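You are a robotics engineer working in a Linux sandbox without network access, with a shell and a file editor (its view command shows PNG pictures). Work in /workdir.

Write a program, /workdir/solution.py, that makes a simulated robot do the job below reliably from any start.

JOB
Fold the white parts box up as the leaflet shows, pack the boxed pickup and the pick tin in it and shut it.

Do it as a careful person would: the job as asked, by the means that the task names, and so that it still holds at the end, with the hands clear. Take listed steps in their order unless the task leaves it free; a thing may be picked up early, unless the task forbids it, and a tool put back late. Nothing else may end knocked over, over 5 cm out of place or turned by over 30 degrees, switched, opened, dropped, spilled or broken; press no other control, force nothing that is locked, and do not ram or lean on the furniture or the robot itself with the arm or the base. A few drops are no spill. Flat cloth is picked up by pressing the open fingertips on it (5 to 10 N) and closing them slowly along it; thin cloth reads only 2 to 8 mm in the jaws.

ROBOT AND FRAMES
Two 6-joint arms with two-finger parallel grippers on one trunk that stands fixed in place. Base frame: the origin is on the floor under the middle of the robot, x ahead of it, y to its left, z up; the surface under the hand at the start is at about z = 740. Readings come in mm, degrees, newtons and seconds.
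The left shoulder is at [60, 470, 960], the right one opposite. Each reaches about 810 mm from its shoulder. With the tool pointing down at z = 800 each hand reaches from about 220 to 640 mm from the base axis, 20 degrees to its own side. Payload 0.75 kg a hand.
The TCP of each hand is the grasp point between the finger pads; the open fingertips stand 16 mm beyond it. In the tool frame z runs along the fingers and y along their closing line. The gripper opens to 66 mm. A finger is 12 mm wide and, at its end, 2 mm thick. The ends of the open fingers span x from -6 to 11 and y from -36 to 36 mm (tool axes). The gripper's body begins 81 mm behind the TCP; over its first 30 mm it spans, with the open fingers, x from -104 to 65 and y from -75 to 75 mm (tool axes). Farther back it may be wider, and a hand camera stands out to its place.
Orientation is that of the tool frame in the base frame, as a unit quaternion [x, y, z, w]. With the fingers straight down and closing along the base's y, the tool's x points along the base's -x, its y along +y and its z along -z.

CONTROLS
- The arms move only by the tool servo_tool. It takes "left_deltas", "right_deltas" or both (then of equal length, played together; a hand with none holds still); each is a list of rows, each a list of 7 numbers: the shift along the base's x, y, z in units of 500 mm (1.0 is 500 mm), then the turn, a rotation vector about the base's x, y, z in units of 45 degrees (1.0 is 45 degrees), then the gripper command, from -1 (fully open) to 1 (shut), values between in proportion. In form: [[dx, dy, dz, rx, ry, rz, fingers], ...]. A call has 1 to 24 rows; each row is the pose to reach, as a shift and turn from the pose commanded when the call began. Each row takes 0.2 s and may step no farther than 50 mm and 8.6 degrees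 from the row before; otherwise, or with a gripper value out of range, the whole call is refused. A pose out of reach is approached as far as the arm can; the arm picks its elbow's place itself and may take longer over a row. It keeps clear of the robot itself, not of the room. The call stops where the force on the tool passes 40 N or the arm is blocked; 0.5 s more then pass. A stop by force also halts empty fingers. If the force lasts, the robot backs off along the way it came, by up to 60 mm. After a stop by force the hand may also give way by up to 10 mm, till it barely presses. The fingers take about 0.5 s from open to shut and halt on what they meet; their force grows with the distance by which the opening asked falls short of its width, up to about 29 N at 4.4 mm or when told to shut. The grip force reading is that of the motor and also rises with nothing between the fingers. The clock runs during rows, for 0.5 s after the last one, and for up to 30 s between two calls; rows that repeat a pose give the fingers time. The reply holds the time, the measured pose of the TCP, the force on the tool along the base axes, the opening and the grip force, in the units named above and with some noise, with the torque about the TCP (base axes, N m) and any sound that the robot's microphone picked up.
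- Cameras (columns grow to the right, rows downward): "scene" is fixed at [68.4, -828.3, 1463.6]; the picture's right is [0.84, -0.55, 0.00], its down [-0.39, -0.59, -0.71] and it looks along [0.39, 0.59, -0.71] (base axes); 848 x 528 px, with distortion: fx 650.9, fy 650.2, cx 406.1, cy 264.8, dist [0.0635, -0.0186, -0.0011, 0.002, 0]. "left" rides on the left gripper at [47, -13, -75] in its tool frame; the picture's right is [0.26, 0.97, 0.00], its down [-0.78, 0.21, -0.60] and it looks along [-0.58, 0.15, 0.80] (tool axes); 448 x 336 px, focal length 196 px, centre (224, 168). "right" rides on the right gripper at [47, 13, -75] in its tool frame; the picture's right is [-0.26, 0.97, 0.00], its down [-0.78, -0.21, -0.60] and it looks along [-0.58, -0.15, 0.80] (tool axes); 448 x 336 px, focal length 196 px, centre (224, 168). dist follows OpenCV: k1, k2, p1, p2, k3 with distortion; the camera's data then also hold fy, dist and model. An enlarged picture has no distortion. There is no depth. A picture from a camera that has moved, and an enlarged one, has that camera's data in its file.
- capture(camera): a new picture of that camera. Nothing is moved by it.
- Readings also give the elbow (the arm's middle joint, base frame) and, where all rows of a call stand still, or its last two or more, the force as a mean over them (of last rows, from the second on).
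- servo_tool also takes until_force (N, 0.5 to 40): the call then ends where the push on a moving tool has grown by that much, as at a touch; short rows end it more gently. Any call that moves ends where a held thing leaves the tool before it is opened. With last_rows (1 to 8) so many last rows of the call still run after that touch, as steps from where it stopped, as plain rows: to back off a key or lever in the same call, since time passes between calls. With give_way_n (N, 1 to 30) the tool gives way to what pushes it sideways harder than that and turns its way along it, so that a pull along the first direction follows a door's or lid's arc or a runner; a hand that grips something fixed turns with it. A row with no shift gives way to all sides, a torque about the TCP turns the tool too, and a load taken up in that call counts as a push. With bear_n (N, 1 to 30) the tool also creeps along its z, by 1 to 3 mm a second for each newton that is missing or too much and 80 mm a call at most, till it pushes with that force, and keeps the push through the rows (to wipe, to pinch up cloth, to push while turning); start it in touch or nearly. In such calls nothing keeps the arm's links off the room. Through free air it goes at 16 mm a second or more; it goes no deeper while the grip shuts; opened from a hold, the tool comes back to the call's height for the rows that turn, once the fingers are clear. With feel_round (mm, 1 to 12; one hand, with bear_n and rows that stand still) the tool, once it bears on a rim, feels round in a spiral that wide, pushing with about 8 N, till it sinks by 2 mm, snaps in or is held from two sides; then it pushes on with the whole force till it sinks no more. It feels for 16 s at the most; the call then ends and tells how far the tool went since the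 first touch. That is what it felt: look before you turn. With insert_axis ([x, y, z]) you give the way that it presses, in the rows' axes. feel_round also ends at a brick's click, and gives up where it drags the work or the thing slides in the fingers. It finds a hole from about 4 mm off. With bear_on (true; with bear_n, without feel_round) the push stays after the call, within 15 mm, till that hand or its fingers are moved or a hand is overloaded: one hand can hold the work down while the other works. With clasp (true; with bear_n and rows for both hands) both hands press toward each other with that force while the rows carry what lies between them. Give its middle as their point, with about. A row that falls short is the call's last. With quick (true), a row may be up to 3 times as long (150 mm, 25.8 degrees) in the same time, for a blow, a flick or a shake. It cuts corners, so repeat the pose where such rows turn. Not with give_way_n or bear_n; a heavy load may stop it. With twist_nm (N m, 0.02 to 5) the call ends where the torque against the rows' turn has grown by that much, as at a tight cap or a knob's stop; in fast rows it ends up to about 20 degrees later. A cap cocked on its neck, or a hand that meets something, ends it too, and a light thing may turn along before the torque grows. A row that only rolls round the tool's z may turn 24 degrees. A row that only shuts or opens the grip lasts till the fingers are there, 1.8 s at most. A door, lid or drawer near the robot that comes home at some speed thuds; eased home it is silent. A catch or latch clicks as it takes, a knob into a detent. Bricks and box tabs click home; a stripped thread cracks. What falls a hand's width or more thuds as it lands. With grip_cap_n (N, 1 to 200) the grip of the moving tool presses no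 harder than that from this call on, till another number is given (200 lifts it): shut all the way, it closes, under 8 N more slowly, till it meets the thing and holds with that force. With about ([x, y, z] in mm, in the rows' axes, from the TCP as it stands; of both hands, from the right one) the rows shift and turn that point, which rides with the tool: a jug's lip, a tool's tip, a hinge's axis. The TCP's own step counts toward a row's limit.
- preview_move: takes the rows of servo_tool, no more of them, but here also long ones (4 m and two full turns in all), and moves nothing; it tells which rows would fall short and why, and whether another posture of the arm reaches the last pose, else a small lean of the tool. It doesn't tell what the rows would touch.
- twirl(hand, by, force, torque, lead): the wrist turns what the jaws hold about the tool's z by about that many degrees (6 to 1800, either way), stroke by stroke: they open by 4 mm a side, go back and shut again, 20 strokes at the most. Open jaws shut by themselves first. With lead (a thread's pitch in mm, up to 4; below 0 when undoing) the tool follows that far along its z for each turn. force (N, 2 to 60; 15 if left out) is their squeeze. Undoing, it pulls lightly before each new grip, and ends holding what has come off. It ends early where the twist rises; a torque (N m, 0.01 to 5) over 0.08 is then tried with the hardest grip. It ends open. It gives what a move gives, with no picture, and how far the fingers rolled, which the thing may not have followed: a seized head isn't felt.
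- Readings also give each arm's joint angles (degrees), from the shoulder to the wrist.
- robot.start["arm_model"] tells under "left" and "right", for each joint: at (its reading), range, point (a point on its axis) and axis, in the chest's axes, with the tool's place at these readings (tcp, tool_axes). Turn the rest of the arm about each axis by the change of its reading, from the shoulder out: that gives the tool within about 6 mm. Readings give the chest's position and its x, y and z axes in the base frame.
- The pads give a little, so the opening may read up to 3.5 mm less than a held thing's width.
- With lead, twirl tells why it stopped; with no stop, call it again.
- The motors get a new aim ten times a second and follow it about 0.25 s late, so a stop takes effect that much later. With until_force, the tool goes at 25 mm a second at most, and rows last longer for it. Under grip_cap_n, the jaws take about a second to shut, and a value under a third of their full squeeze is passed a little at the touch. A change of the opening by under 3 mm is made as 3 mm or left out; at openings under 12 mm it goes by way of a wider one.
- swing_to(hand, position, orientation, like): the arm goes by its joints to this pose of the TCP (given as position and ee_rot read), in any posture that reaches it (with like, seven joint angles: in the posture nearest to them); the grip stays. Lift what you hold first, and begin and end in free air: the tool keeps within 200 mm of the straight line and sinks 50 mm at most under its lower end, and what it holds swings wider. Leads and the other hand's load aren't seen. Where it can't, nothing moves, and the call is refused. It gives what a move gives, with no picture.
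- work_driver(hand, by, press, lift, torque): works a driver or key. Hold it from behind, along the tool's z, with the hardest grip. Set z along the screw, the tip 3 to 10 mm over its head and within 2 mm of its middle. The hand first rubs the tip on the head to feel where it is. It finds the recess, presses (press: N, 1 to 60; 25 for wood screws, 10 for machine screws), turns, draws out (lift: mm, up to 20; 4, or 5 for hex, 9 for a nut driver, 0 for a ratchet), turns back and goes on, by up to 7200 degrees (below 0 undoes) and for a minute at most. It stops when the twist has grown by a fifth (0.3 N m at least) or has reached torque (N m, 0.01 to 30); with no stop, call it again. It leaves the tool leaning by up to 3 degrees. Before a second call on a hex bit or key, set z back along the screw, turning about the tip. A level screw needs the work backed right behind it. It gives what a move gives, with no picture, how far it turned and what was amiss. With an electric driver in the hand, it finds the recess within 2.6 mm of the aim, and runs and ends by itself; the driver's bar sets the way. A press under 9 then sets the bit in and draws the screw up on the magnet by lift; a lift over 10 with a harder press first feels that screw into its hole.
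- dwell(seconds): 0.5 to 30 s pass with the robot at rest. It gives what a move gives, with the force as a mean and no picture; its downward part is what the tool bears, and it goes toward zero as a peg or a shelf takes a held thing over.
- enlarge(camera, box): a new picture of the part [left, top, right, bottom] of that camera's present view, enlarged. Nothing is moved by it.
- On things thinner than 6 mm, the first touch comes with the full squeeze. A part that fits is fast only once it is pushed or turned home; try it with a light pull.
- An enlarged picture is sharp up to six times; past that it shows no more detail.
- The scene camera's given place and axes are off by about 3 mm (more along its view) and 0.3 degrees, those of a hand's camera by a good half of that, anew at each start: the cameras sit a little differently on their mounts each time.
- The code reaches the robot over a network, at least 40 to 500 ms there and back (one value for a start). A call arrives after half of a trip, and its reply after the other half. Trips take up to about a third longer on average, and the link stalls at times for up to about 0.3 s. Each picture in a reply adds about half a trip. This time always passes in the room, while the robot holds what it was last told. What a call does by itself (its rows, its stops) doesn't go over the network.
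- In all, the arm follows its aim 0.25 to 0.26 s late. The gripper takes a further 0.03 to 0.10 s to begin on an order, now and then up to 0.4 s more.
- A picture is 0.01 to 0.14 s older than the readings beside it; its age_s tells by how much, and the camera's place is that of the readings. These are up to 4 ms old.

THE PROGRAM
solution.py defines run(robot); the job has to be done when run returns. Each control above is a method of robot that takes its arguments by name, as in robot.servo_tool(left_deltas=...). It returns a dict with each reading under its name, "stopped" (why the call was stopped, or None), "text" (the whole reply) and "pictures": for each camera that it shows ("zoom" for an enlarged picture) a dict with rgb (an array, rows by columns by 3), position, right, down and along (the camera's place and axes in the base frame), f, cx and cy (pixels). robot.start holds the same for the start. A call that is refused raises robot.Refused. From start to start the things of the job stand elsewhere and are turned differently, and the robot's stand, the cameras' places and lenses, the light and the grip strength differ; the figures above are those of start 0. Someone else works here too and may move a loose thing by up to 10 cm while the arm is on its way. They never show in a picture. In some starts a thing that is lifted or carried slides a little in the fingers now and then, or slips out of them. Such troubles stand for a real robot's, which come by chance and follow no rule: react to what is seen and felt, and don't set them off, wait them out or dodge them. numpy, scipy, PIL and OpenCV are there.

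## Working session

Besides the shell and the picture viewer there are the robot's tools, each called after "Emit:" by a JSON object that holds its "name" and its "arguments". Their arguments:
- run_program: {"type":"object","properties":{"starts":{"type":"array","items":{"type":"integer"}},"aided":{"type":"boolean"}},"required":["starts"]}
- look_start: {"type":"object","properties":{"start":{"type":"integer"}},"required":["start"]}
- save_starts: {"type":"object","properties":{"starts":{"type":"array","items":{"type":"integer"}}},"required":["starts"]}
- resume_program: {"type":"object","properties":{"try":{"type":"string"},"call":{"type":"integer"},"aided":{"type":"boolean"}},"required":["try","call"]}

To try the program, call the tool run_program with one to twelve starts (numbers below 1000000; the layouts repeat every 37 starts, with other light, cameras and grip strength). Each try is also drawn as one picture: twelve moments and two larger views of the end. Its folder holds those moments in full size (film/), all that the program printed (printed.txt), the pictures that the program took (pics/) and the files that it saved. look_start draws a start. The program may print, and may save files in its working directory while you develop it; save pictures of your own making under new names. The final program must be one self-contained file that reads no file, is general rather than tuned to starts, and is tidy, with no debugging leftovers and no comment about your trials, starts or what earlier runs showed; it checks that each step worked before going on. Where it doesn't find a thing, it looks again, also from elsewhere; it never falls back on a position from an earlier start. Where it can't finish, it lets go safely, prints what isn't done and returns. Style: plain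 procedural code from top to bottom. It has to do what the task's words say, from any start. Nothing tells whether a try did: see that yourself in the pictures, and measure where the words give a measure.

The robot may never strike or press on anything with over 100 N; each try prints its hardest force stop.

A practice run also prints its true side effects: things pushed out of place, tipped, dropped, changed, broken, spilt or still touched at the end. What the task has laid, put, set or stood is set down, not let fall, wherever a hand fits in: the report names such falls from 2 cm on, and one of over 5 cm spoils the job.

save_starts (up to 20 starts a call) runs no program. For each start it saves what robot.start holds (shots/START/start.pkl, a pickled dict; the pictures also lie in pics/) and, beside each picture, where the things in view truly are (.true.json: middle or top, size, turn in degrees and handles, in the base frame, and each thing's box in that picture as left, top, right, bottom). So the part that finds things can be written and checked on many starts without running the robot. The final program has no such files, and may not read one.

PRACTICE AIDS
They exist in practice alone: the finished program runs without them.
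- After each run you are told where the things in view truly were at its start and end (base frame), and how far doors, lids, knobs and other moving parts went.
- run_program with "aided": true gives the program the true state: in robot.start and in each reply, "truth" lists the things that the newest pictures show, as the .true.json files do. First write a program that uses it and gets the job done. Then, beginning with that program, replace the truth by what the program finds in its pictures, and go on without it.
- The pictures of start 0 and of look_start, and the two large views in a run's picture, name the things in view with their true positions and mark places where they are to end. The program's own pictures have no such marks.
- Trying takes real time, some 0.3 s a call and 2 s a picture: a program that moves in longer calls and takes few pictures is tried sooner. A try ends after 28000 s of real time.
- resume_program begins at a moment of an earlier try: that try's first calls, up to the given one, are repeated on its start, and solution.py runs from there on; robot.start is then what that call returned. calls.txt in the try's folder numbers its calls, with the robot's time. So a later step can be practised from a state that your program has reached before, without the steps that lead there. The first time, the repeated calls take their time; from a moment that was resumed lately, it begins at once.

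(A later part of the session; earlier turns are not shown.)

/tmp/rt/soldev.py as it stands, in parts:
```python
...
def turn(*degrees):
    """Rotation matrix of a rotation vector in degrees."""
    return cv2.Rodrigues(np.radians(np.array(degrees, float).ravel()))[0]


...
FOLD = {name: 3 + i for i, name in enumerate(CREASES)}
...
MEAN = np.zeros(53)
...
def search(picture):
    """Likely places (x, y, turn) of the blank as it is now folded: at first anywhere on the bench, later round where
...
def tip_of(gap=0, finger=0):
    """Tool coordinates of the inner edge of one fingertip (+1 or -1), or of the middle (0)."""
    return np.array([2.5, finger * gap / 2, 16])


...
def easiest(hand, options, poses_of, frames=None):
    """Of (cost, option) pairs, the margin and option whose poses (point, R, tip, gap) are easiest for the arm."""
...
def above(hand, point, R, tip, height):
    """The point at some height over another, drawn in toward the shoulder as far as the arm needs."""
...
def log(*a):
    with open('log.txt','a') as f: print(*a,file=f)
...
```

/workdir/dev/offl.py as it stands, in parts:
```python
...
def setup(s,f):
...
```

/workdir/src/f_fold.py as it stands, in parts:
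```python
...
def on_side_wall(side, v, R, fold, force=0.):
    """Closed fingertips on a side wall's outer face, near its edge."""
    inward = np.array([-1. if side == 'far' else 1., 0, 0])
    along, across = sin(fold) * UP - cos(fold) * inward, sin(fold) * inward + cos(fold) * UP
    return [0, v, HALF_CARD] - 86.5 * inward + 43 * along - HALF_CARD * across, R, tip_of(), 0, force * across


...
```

```bash
cd /workdir; for s in 32 67 97 61 69; do echo "== $s $(awk '/STEP close_front 0/{exit} {print}' runs/079_start$s/log.txt | grep -oE '(Sf|Sn)=[0-9]+~[0-9]+\([0-9]+\)' | tac | awk -F= '!s[$1]++' | tr '\n' ' ')"; awk '/CHECKPOINT broken/{p=1;next} p' runs/079_start$s/log.txt | grep -v "choose\|square" | head -10 | sed -e 's/ l #[0-9]*//' -e 's/tip=.*|//' -e 's/box=.*//' -e 's/  */ /g' | tr '\n' ';' | cut -c1-260; echo; done; for s in 76 79; do echo "=== $s"; awk '/STEP close_front 0/{p=1} p' runs/079_start$s/log.txt | awk '/CHECKPOINT broken|FAILED/{print;exit} {print}' | grep -v "choose\|square" | sed -e 's/ l #[0-9]*//' -e 's/  */ /g' -e 's/ off=.*//' -e 's/F=\[[^]]*\]//' | cut -c1-130 | tail -36; done
```

```text
== 32 Sn=86~0(86) Sf=85~0(86) 
 before ; pushed Sf=92; after Sf=91; before ; pushed Sn=92; after Sn=91; look105 l35/71 F=34~1(27) T=32~3(19) I=12~3(24) Sf=86~0(91) ; . F=30 I=26; . F=59 T=28 I=32; . F=67 T=34 I=38;

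== 67 Sn=85~0(85) Sf=86~0(87) 
 before ; pushed Sf=92; after ; before ; pushed Sn=92; after Sn=91; look124 l36/70 F=38~1(30) T=35~3(20) I=10~2(16) Sf=86~0(92) Sn=86~1(91) ; . F=38 T=24 I=19; . F=67 T=31 I=22; . F=76 T=36 I=25;

== 97 Sn=84~0(85) Sf=85~0(86) 
 before I=16; pushed Sf=92; after Sf=90; before ; pushed Sn=92; after Sn=89; look94 l37/82 F=39~1(29) T=34~3(21) I=11~3(16) Sf=85~0(90) Sn=84~0(89) ; . F=38 T=27 I=20; . F=65 T=32 I=22; . F=75 T=37 I=26;

== 61 Sn=87~0(88) Sf=87~0(87) 
 before ; pushed Sf=92; after Sf=90; before ; pushed Sn=92; after ; look101 l63/81 F=39~1(31) T=43~3(25) I=5~2(12) ; . F=38 T=30 I=14; . F=64 T=38 I=17; . F=73 T=46 I=20;

== 69 Sn=86~0(86) Sf=85~0(85) 
 before ; pushed Sf=92; after Sf=90; before ; pushed ; after ; look103 l56/74 F=38~1(30) T=35~3(18) I=12~3(20) Sf=85~0(90) ; . F=37 T=23 I=24; . F=66 T=26 I=26; . F=76 T=33 I=32;

=== 76
 look101 l165/212 T=9~1(1) I=22~1(31) box=[392.3 -62.6 -1. ]
bite top 31 tip=[ -0. 119.7 3.8] miss=[-0. -1.4 0.8]  w=65.9/0.1 | Sn=91 Efn=95 T=1 I=31 box=389,-69,-1 t0
 gripped 15.7 expected 61.0
done inset 11 tip=[ -8.1 139.5 11.2] miss=[-8.1 -0.5 -8.8]  w=2.2/12.3 | Sn=92 Efn=109 F=5 T=11 I=111 box=387,-65,0 t0
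 look102 s414/446 l38/40 s474/507 l95/104 I=50~1(58) box=[390.7 -66.5 1.2]
 slide [390.7 -66.5 1.2] [ 2. 31.5 0. ] 0.0 {'right': (25, array([ 0., -20., 3.]))}
 look103 r163/191 T=9~1(1) I=50~1(58) box=[390. -67.1 1. ]
 slid r #503 tip=[-0.7 17.5 5.2] miss=[1.8 2.2 1. ]  w=0.4/0.3 | Sn=91 Efn=95 F=0 T=1 I=57 box=390,-38,1 t0
 look104 s475/507 T=9~1(1) I=49~1(57) box=[393.8 -34. 1.1]
 look105 r177/201 T=9~1(1) I=49~1(57) box=[393.6 -34.3 1.2]
 glide miss 6.5
CHECKPOINT curled call 511
 . tip=[ 1.8 157.9 29.9] miss=[ 1.8 1.4 -2. ]  w=24.4/0.1 | box=386,-37,1 t0
 . tip=[ 1.8 157.4 29.7] miss=[ 1.8 1. -2.2]  w=2.0/22.8 | 
 . tip=[ 0. 151.2 48.9] miss=[ 0. 3.3 -4. ]  w=2.0/22.6 | F=16 I=50
 . tip=[ 0.6 138. 65.6] miss=[ 0.6 6.3 -6.2]  w=2.0/23.2 | F=33 I=45
 . tip=[ 1.5 117.1 80.2] miss=[ 1.5 6.9 -4.8]  w=2.1/23.0 | F=54 I=37
 . tip=[ 2.5 100.9 86.8] miss=[ 2.5 8.1 -3.4]  w=2.1/23.5 | F=68 I=32
 . tip=[ 3.2 84.5 89.4] miss=[ 3.2 7.1 -2. ]  w=2.2/23.1 | F=80 T=-1 I=27
 . tip=[ 2.1 109.1 84.5] miss=[ 2.1 5. -2.9]  w=2.0/23.1 | F=62 I=32
 . tip=[ 1.9 130. 74. ] miss=[ 1.9 2.2 -1. ]  w=2.0/23.4 | F=45 I=37
 . tip=[ 0.7 125.2 74.9] miss=[ 0.7 2.4 -0.6]  w=44.0/0.1 | F=38 I=45
 . tip=[ 0.2 125.9 117.5] miss=[0.2 2.7 2.1]  w=56.8/0.1 | 
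 look106 s259/280 l25/35 s321/343 l76/89 F=38~1(38) T=8~1(-1) I=35~2(45) box=[391.1 -31.7 1.2]
 . tip=[ 0.6 129.4 60.2] miss=[ 0.6 -0. -0.9]  w=46.9/0.0 | 
 . tip=[ 1. 120.6 36.2] miss=[ 1. -3. 0.9]  w=29.7/0.0 | 
 . tip=[ 1.1 121.7 36. ] miss=[ 1.1 -0.2 -0.1]  w=7.7/3.3 | F=41 T=2 I=48
 . tip=[ 1.3 120.5 38.4] miss=[ 1.3 -0.1 1.2]  w=8.0/4.7 | F=44 I=51
 . tip=[ 1.5 124. 37.5] miss=[1.5 1.2 3.8]  w=5.5/23.0 | F=39 T=13 I=58
 . tip=[ 1.8 128. 32.7] miss=[1.8 3.4 3. ]  w=5.7/22.7 | F=31 T=15 I=73
 . tip=[ 2. 123.8 40.5] miss=[2. 2.2 4.7]  w=3.2/23.0 | F=41 T=5 I=54
 . tip=[ 2. 122.7 41.8] miss=[2. 2.9 3.2]  w=2.9/23.6 | F=43 T=2 I=48
 . tip=[ 0.7 118.8 38.4] miss=[ 0.7 -1.2 -0.2]  w=44.2/0.0 | F=38
 . tip=[ -1.1 121.3 113.8] miss=[-1.1 -1.7 3.3]  w=56.1/0.0 | box=388,-37,1 t0
 look107 s262/280 l32/48 s320/343 l77/105 F=37~1(38) T=27~3(2) I=21~3(47) box=[391.8 -32. 1. ]
CHECKPOINT broken call 540
=== 79
STEP close_front 0
 look85 l214/223 box=[395.3 -40.5 -1.6]
bite top -2 tip=[ -1.9 129.6 2.4] miss=[-1.9 2.1 -0.6]  w=65.5/0.1 | 
 gripped 57.6 expected 61.7
done inset 5 tip=[ -1.6 132. 3.8] miss=[-1.6 2.6 -0.9]  w=53.4/8.3 | Sn=92 Efn=113 T=14 I=35 box=396,-43,-2 t0
 look86 s346/402 l40/48 s407/464 l104/111 I=6~1(12) box=[395. -41.6 -1.5]
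 look87 l183/210 I=6~1(12) box=[394.8 -41.9 -1.5]
bite top 10 tip=[ -1.9 128.4 1.7] miss=[-1.9 0.9 -1.3]  w=66.0/1.3 | Sn=91 Efn=94 T=2 I=12 box=396,-46,-2 t0
 gripped 57.3 expected 61.1
done inset 5 tip=[ -2.4 134.1 9.8] miss=[-2.4 1. 1.7]  w=42.7/7.2 | Sn=92 Efn=110 T=13 I=49 box=395,-48,-3 t0
 look88 s342/402 l39/51 s405/464 l100/113 I=11~1(21) box=[391.7 -48.7 -2.1]
OVERCURL 20.018925468801548
 look89 l182/212 T=9~1(2) I=11~1(21) Sn=87~1(92) box=[391.4 -49. -2.1]
bite top 20 tip=[ -1.4 125.6 2.1] miss=[-1.4 0.3 -0.9]  w=66.0/0.9 | Efn=94 T=2 I=21 box=393,-53,-3 t0
 gripped 57.1 expected 61.0
done inset 7 tip=[ -1.4 132.9 8.8] miss=[-1.4 0.4 -0.7]  w=37.2/6.2 | Efn=101 Ebf=95 T=12 I=55 box=392,-60,-4 t0
 look90 s346/402 l37/49 s410/464 l98/111 I=18~1(26) box=[390. -59.6 -1.4]
OVERCURL 26.718492393569868
 look91 l185/216 T=9~1(3) I=18~1(26) Sn=87~1(92) box=[389.9 -59.8 -1.4]
bite top 27 tip=[ -1.2 121.5 2.2] miss=[-1.2 -1.4 -0.8]  w=66.0/0.1 | Efn=94 T=3 I=26 box=391,-64,-2 t0
 gripped 58.0 expected 61.0
done inset 10 tip=[ -0.7 129.2 9.1] miss=[-0.7 -1.3 -0.8]  w=34.2/4.8 | Efn=110 T=9 I=71 box=390,-69,-3 t0
 look92 s346/402 l38/51 s408/464 l102/114 I=28~1(35) box=[387.8 -73.2 -2.2]
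 slide [387.8 -73.2 -2.2] [ 2.7 38.4 0. ] 0.0 {'right': (25, array([ 0., -20., 3.]))}
 look93 r106/157 T=9~1(4) I=28~1(35) Sn=88~1(92) box=[387.5 -73.1 -2.4]
 slid r #445 tip=[-0.4 21.9 5.1] miss=[ 1.4 -0.2 0.8]  w=0.0/0.0 | Efn=94 T=3 I=34 box=395,-41,-3 t0
 look94 s414/465 box=[393.6 -36.4 -2.6]
 look95 r204/241 T=9~1(3) box=[393.6 -36.5 -2.6]
CHECKPOINT curled call 453
 . tip=[ 2. 166.4 22.9] miss=[ 2. 0.9 -1. ]  w=24.2/0.1 | box=389,-42,-3 t0
 . tip=[ 1.9 165.9 22.9] miss=[ 1.9 0.4 -0.9]  w=2.1/28.1 | T=1 I=36
 . tip=[ 2. 157.5 45. ] miss=[ 2. 1.6 -3.3]  w=1.9/27.6 | F=13 T=4
FAILED the left hand cannot reach its work 
```

```bash
cd /workdir; sed -n '/^def sure_panels/,/^def look/p' src/b_see.py | head -5; sed -n '150,272p' src/b_see.py; grep -A8 "look58 s254" runs/079_start83/log.txt | cut -c1-170; grep -B5 "FAILED" runs/079_start69/log.txt | cut -c1-170
```

```text
def sure_panels(unsure):
    return [name for name in PANELS if not any(name in carried_by(crease) for crease in unsure)]


def look(pictures, moved=1., unsure=None):
        a, e = (place[shown] - shift) @ R, (eye - shift) @ R
        part = a[:, 2] / (a[:, 2] - e[2] + 1e-9)
        normal, distance = OUTLINES[name]
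        outside = ((a[:, :2] + part[:, None] * (e - a)[:, :2]) @ normal.T - distance).max(1)
        shown = shown[(part <= 0) | (part >= 1) | (outside > 2.5) | (EDGE_PANEL[shown] == name) | (EDGE_BEYOND[shown] == name)]
    return shown


def edges_in_view(picture, x, panels):
    """Of some panels' edge points that should show: the numbers, pixels and outward image normals,
    how wide the cut looks beside each, and whether its face looks up into the light."""
    eye, R, frames = view_of(picture, x)
    shown = outlined(eye, frames)
    shown = shown[np.isin(EDGE_PANEL[shown], panels)]
    place, along, out, face = [column[shown] for column in edge_points(eye, frames)]
    seen = (place - eye) @ R
    at, distance = pixels(picture, seen), np.linalg.norm(seen, axis=1)
    normal = (pixels(picture, seen + along @ R) - at)[:, ::-1] * [1, -1]
    cut_shows = ((eye - place) * out).sum(1) > .2 * distance
    normal *= np.sign((normal * (pixels(picture, seen + (out - cut_shows[:, None] * face) @ R) - at)).sum(1))[:, None]
    normal /= np.linalg.norm(normal, axis=1)[:, None] + 1e-9
    width = ((pixels(picture, seen - 2 * HALF_CARD * face @ R) - at) * normal).sum(1).clip(0, 12) * EDGE_CUT[shown]
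    facing = cut_shows & EDGE_CUT[shown] | (((eye - place) * face).sum(1) > np.where(EDGE_CUT[shown], .06, .2) * distance)
    free = sample(picture['free'], np.clip(np.vstack([at, (0, 0)]), -9, 9999)[None])[0, :-1] > .99
    return [column[(seen[:, 2] > 15) & facing & free] for column in (shown, at, normal, width, face[:, 2] > .8)]


def contrast(picture, edges, offsets):
    """How much an edge shows at some offsets along each point's normal. The grey falls from a face
    to its cut; beyond the cut of a shaded face it may rise again."""
    _, at, normal, width, lit = edges
    along = normal[:, None, ::-1] * [1, -1]

    def fall(line):
        inside, outside = [sum(sample(picture['grey'], line + s * normal[:, None] + k * along) for k in (-1, 0, 1)) / 3
                           for s in (-1, 1)]
        return (inside - outside) * (sample(picture['free'], line) > .99), inside

    line = at[:, None] + np.asarray(offsets)[:, None] * normal[:, None]
    (drop, inside), (beyond, _) = fall(line), fall(line + width[:, None, None] * normal[:, None])
    return np.where(lit[:, None], drop * (inside > .45), drop.clip(0) - beyond.clip(None, 0))


def match(picture, edges, reach):
    """Offset of the nearest clear edge along each normal, and whether there is one."""
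    offsets = np.arange(-reach - .5, reach + .6, .5)
    shows = contrast(picture, edges, offsets)
    before, middle, after = shows[:, :-2], shows[:, 1:-1], shows[:, 2:]
    peak = (middle >= before) & (middle > after) & (middle > .045) & (before > 0) & (after > 0)
    score = peak * np.minimum(middle, .15) * np.exp(-.7 * (offsets[1:-1] / reach) ** 2)
    best = np.arange(len(shows)), score.argmax(1)
    shift = .25 * (before - after)[best] / np.minimum((before - 2 * middle + after)[best], -1e-6)
    return offsets[1:-1][best[1]] + shift, score[best] > 0


def fit_edges(picture, start, panels, reach):
    """Iterated Kalman update from the values start; gives values, covariance and what matched."""
    used = np.r_[PLACE, 3:17, ERRORS[picture['camera']], JITTER]
    prior = np.linalg.inv(COVARIANCE)
    x = start.copy()
    for reach in [r for r in (18, 12, 8, 5, 3, 2) if r <= reach]:
        edges = edges_in_view(picture, x, panels)
        shown, at, normal = edges[:3]
        if len(shown) < 10:
            return start, COVARIANCE.copy(), shown, np.zeros(len(shown), bool)
        offset, found = match(picture, edges, reach)
        J = np.zeros((len(shown), len(x)))
        for i in used:
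            eye, R, frames = view_of(picture, x + .05 * np.eye(len(x))[i])
            J[:, i] = ((pixels(picture, (edge_points(eye, frames)[0][shown] - eye) @ R) - at) * normal).sum(1) / .05
        step, scale = np.zeros(len(x)), max(reach / 4, .5)
        for _ in range(8):
            weight = found / (1 + ((offset - J @ step) / scale) ** 2) ** 2 / (4 * scale ** 2)
            covariance = np.linalg.inv(prior + J.T @ (J * weight[:, None]))
            step = covariance @ (J.T @ (weight * offset) - prior @ (x - MEAN))
        x += step
        good = found & (np.abs(offset - J @ step) < 1.2)
    return x, covariance, shown, good


def support(picture, x, panels, width):
    """By how much the edge points of some panels that lie near an edge outweigh those that do not."""
    edges, offsets = edges_in_view(picture, x, panels), np.arange(-width, width + 1.)
    near = (contrast(picture, edges, offsets) if len(edges[0]) else np.zeros((0, len(offsets)))).clip(0, .15)
    return ((near * (1 - .3 * (offsets / width) ** 2)).max(1) - .05).sum()


def scan(pictures, panels, choices, width):
    """The filter's values with all combinations of some choices (index: values), the best supported first."""
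    tries = [MEAN.copy() for _ in itertools.product(*choices.values())]
    for x, values in zip(tries, itertools.product(*choices.values())):
        x[list(choices)] = values
    return sorted(tries, key=lambda x: .01 * np.abs(x - MEAN).sum() - sum(support(p, x, panels, width) for p in pictures))


def update(picture, panels, moved):
    """Correct the filter by some panels in a picture; False, with nothing changed, if they do not fit it."""
    camera, starts = picture['camera'], [MEAN]
    expect(JITTER, 0, [.3] * 3 + [.02] * 3 if camera == 'scene' else [.4] * 3 + [.12] * 3)
    wrist = ERRORS[camera][3:6]
    if camera != 'scene' and COVARIANCE[wrist[0], wrist[0]] > 2:
        starts = scan([picture], panels, dict(zip(wrist, [range(-8, 9, 2)] * 2 + [(-5, 0, 5)])), 5)[:4]
    elif moved > 3:
        steps = np.arange(-round(moved / 2.5), round(moved / 2.5) + 1) * 5.
        starts += scan([picture], panels, {0: MEAN[0] + steps, 1: MEAN[1] + steps}, 4)[:2]
    x, covariance, shown, good = max((fit_edges(picture, start, panels, 12 if moved else 5) for start in starts),
                                     key=lambda fit: fit[3].sum())
    show_fit(picture, x, shown, good, moved)  # DEV
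    fits = good.sum() >= max(30, .45 * len(shown))
    if fits:
        MEAN[:], COVARIANCE[:] = x, covariance
    return fits


def carried_by(crease):
    """A crease's panel and all panels that hang on it."""
    return [crease] + [name for child in CREASES if PANELS[child][0] == crease for name in carried_by(child)]


def sure_panels(unsure):
    return [name for name in PANELS if not any(name in carried_by(crease) for crease in unsure)]


  look58 s254/269  box=[389.2 -95.1   1.6] off=[8.2 2.9 0.6]
  look59 s278/299 r0/6 s284/378 r25/26 Sf=85~4(51) Eff=-11~3(0) Ebf=-1~1(0) box=[389.1 -95.1   1.6] off=[8.1 2.9 0.6] BAD
  choose right margin 25 
  look60 NOFIT r26/26 Sf=85~4(51) Eff=-11~3(0) box=[389.1 -95.1   1.6] off=[8.1 2.9 0.6]
  look61 s213/262 Sf=85~4(51) Eff=-10~2(0) box=[389.2 -95.    1.7] off=[8.2 3.  0.7] BAD
  look62 s274/294 r0/7 s279/374 r26/26 Sf=86~4(51) Eff=-8~2(0) Ebf=-1~1(0) box=[389.1 -95.2   1.6] off=[8.1 2.8 0.6] BAD
  choose right margin 25 
  look63 NOFIT r26/27 Sf=86~4(51) Eff=-8~2(0) box=[389.1 -95.2   1.6] off=[8.1 2.8 0.6]
  look64 s214/266 Sf=86~4(51) Eff=-8~2(0) box=[389.2 -95.1   1.7] off=[8.2 2.9 0.7] BAD
    . l #442 tip=[  1.8 146.8  66.8] miss=[1.8 1.  2.1] F=[ 2  1 -4] w=16.0/0.0 | F=26
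    . l #443 tip=[  1.8 128.   80.8] miss=[1.8 0.8 1.6] F=[-3  3  2] w=32.8/0.2 | F=40
    . l #444 tip=[  3.  106.9  91.4] miss=[3.  1.3 3.1] F=[-2  4  2] w=49.8/0.2 | F=50 T=10 I=47
    . l #445 tip=[ 3.7 88.6 91.3] miss=[ 3.7  4.7 -0.2] F=[-5  9  4] w=65.0/1.1 | F=40 T=2 I=26
   STOP stopped in row 4 (right hand): the force on the tool passed its limit at 40 N (the readings are from after the stop); the commanded pose is now the measured one
FAILED the left hand was stopped 
```

```bash
cd /workdir; cat > /tmp/t6.py <<'E'
import re,glob,collections
st=collections.defaultdict(list)
for f in glob.glob('/workdir/runs/0[67][0-9]_*/log.txt'):
    if re.search(r'/06[0-4]_',f): continue
    for l in open(f):
        if l.startswith('  look') and len(re.findall(r'[slr]\d+/\d+',l))>=3:
            for k,b,s,t in re.findall(r'(\w+)=(-?\d+)~(\d+)\((-?\d+)\)',l):
                st[k[0]].append((int(s),abs(int(b)-int(t)),f.split('/')[-2],l.split()[0]))
for k,v in st.items():
    print(k,len(v),{s:(sum(1 for a in v if min(a[0],4)==s),sum(1 for a in v if min(a[0],4)==s and a[1]>10)) for s in range(5)})
print([a for a in st['S']+st['W'] if a[0]>=3])
E
python3 /tmp/t6.py; cat > /tmp/t7.py <<'E'
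exec(open('/workdir/dev/offl.py').read())
ps=sorted(glob.glob('/workdir/runs/079_start83/pics/*_scene.png')); pic=setup(83,ps[1])
for x in (380,392,404,415):
  for y in (-113,-95,-77):
    S.MEAN[3:17]=0; S.MEAN[:3]=x,y,1.6; S.MEAN[S.FOLD['far side']]=65
    options = [(abs(lean) / 3 + abs(back) / 3, S.turn(lean, 0, 0) @ S.turn(0, back, 0) @ S.turn(0, 0, yaw) @ S.DOWN) for lean in (0, 12, 24) for back in (0, -12) for yaw in (90, -90)]
    out=[]
    for up in (0,1):
        def poses(R):
            p=[S.on_side_wall('far',-15,R,f)[:4] for f in (47,170)]
            return p+[(p[0][0]+50*S.UP,*p[0][1:])]*up
        m,R=S.easiest('right',options,poses); p=poses(R)[0]
        out+=[int(m),R[:,2].round(2).tolist(),(S.above('right',p[0],R,S.tip_of(),p[0][2]+50)-p[0]).round().tolist()]
    print(x,y,out)
E
python3 /tmp/t7.py; grep -A3 "look56 l96" runs/079_start83/log.txt | cut -c1-200;  awk '/STEP close_front 0/{p=1} p' runs/079_start32/log.txt | awk '/CHECKPOINT curled/{exit} {print}' | grep -E "bite|gripped|done|look.*I=" | sed -e 's/F=\[[^]]*\]//' -e 's/  */ /g' -e 's/ box=.*//' | cut -c1-130
```

```text
S 911 {0: (685, 26), 1: (210, 18), 2: (8, 8), 3: (1, 1), 4: (7, 7)}
E 875 {0: (543, 40), 1: (318, 30), 2: (3, 0), 3: (3, 2), 4: (8, 1)}
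I 237 {0: (0, 0), 1: (67, 12), 2: (118, 31), 3: (51, 40), 4: (1, 1)}
F 95 {0: (0, 0), 1: (90, 0), 2: (5, 0), 3: (0, 0), 4: (0, 0)}
T 157 {0: (0, 0), 1: (19, 0), 2: (87, 30), 3: (51, 17), 4: (0, 0)}
W 453 {0: (256, 0), 1: (169, 0), 2: (28, 0), 3: (0, 0), 4: (0, 0)}
P 220 {0: (50, 3), 1: (141, 14), 2: (17, 4), 3: (2, 1), 4: (10, 8)}
B 37 {0: (1, 0), 1: (36, 0), 2: (0, 0), 3: (0, 0), 4: (0, 0)}
L 80 {0: (2, 0), 1: (71, 0), 2: (4, 1), 3: (0, 0), 4: (3, 0)}
[(3, 80, '079_start71', 'look58'), (4, 79, '079_start71', 'look76'), (5, 79, '079_start71', 'look82'), (4, 79, '079_start71', 'look99'), (4, 34, '079_start83', 'look59'), (4, 35, '079_start83', 'look62'), (4, 34, '079_start83', 'look65'), (4, 36, '079_start83', 'look68')]
380 -113 [25, [0.0, 0.0, -1.0], [0.0, 0.0, 50.0], 25, [0.0, 0.0, -1.0], [0.0, 0.0, 50.0]]
380 -95 [22, [0.0, -0.0, -1.0], [0.0, 0.0, 50.0], 21, [0.0, -0.0, -1.0], [0.0, 0.0, 50.0]]
380 -77 [25, [0.21, 0.0, -0.98], [0.0, 0.0, 50.0], 25, [0.21, 0.0, -0.98], [0.0, 0.0, 50.0]]
392 -113 [23, [0.0, -0.0, -1.0], [0.0, 0.0, 50.0], 22, [0.0, -0.0, -1.0], [0.0, 0.0, 50.0]]
392 -95 [25, [0.21, 0.0, -0.98], [0.0, 0.0, 50.0], 25, [0.21, 0.0, -0.98], [0.0, 0.0, 50.0]]
392 -77 [25, [0.21, 0.0, -0.98], [0.0, 0.0, 50.0], 25, [0.21, 0.0, -0.98], [0.0, 0.0, 50.0]]
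404 -113 [25, [0.21, 0.0, -0.98], [0.0, 0.0, 50.0], 25, [0.21, 0.0, -0.98], [0.0, 0.0, 50.0]]
404 -95 [25, [0.21, 0.0, -0.98], [0.0, 0.0, 50.0], 25, [0.21, 0.0, -0.98], [0.0, 0.0, 50.0]]
404 -77 [24, [0.21, -0.0, -0.98], [0.0, 0.0, 50.0], 24, [0.21, -0.0, -0.98], [0.0, 0.0, 50.0]]
415 -113 [25, [0.21, 0.0, -0.98], [0.0, 0.0, 50.0], 25, [0.21, 0.0, -0.98], [0.0, 0.0, 50.0]]
415 -95 [25, [0.21, -0.0, -0.98], [0.0, 0.0, 50.0], 25, [0.21, -0.0, -0.98], [0.0, 0.0, 50.0]]
415 -77 [25, [0.21, 0.2, -0.96], [0.0, 0.0, 50.0], 25, [0.21, 0.2, -0.96], [0.0, 0.0, 50.0]]
  look56 l96/99  box=[389.2 -95.2   1.6] off=[8.2 2.8 0.6]
  choose right margin 25 
  look57 NOFIT r26/26  box=[389.2 -95.2   1.6] off=[8.2 2.8 0.6]
  look58 s254/269  box=[389.2 -95.1   1.6] off=[8.2 2.9 0.6]
bite top -3 l #448 tip=[ -2.1 129.6 2.4] miss=[-2.1 2.1 -0.6] w=65.9/1.0 | 
 gripped 58.1 expected 61.6
done inset 5 l #450 tip=[ -0.6 133.8 3.4] miss=[-0.6 4. -1.7] w=52.2/10.9 | Sn=88 Efn=110 T=10 I=36
 look96 s406/444 l39/44 s465/506 l101/106 I=4~1(13)
 look97 l203/218 I=4~1(13)
bite top 8 l #461 tip=[ -1.3 129.7 2. ] miss=[-1.3 2.2 -1. ] w=66.1/0.1 | Efn=94 T=0 I=13
 gripped 57.1 expected 61.4
done inset 5 l #463 tip=[ 0. 134.4 3.2] miss=[ 0. 3.6 -2.8] w=49.1/8.6 | Sn=91 Efn=106 T=7 I=50
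 look98 s369/445 l47/58 s431/507 l106/120 T=9~1(1) I=4~2(21)
 look99 l181/213 T=9~1(1) I=4~2(21)
bite top 13 l #474 tip=[ -0.9 128.7 2.5] miss=[-0.9 1.5 -0.5] w=66.1/0.8 | Efn=94 T=1 I=21
 gripped 56.0 expected 61.0
done inset 5 l #476 tip=[ -0.4 136.3 4.9] miss=[-0.4 3.3 -3.3] w=41.9/10.8 | Sn=92 Efn=102 T=4 I=58
 look100 s365/445 l46/58 s422/507 l98/120 I=6~2(27)
```

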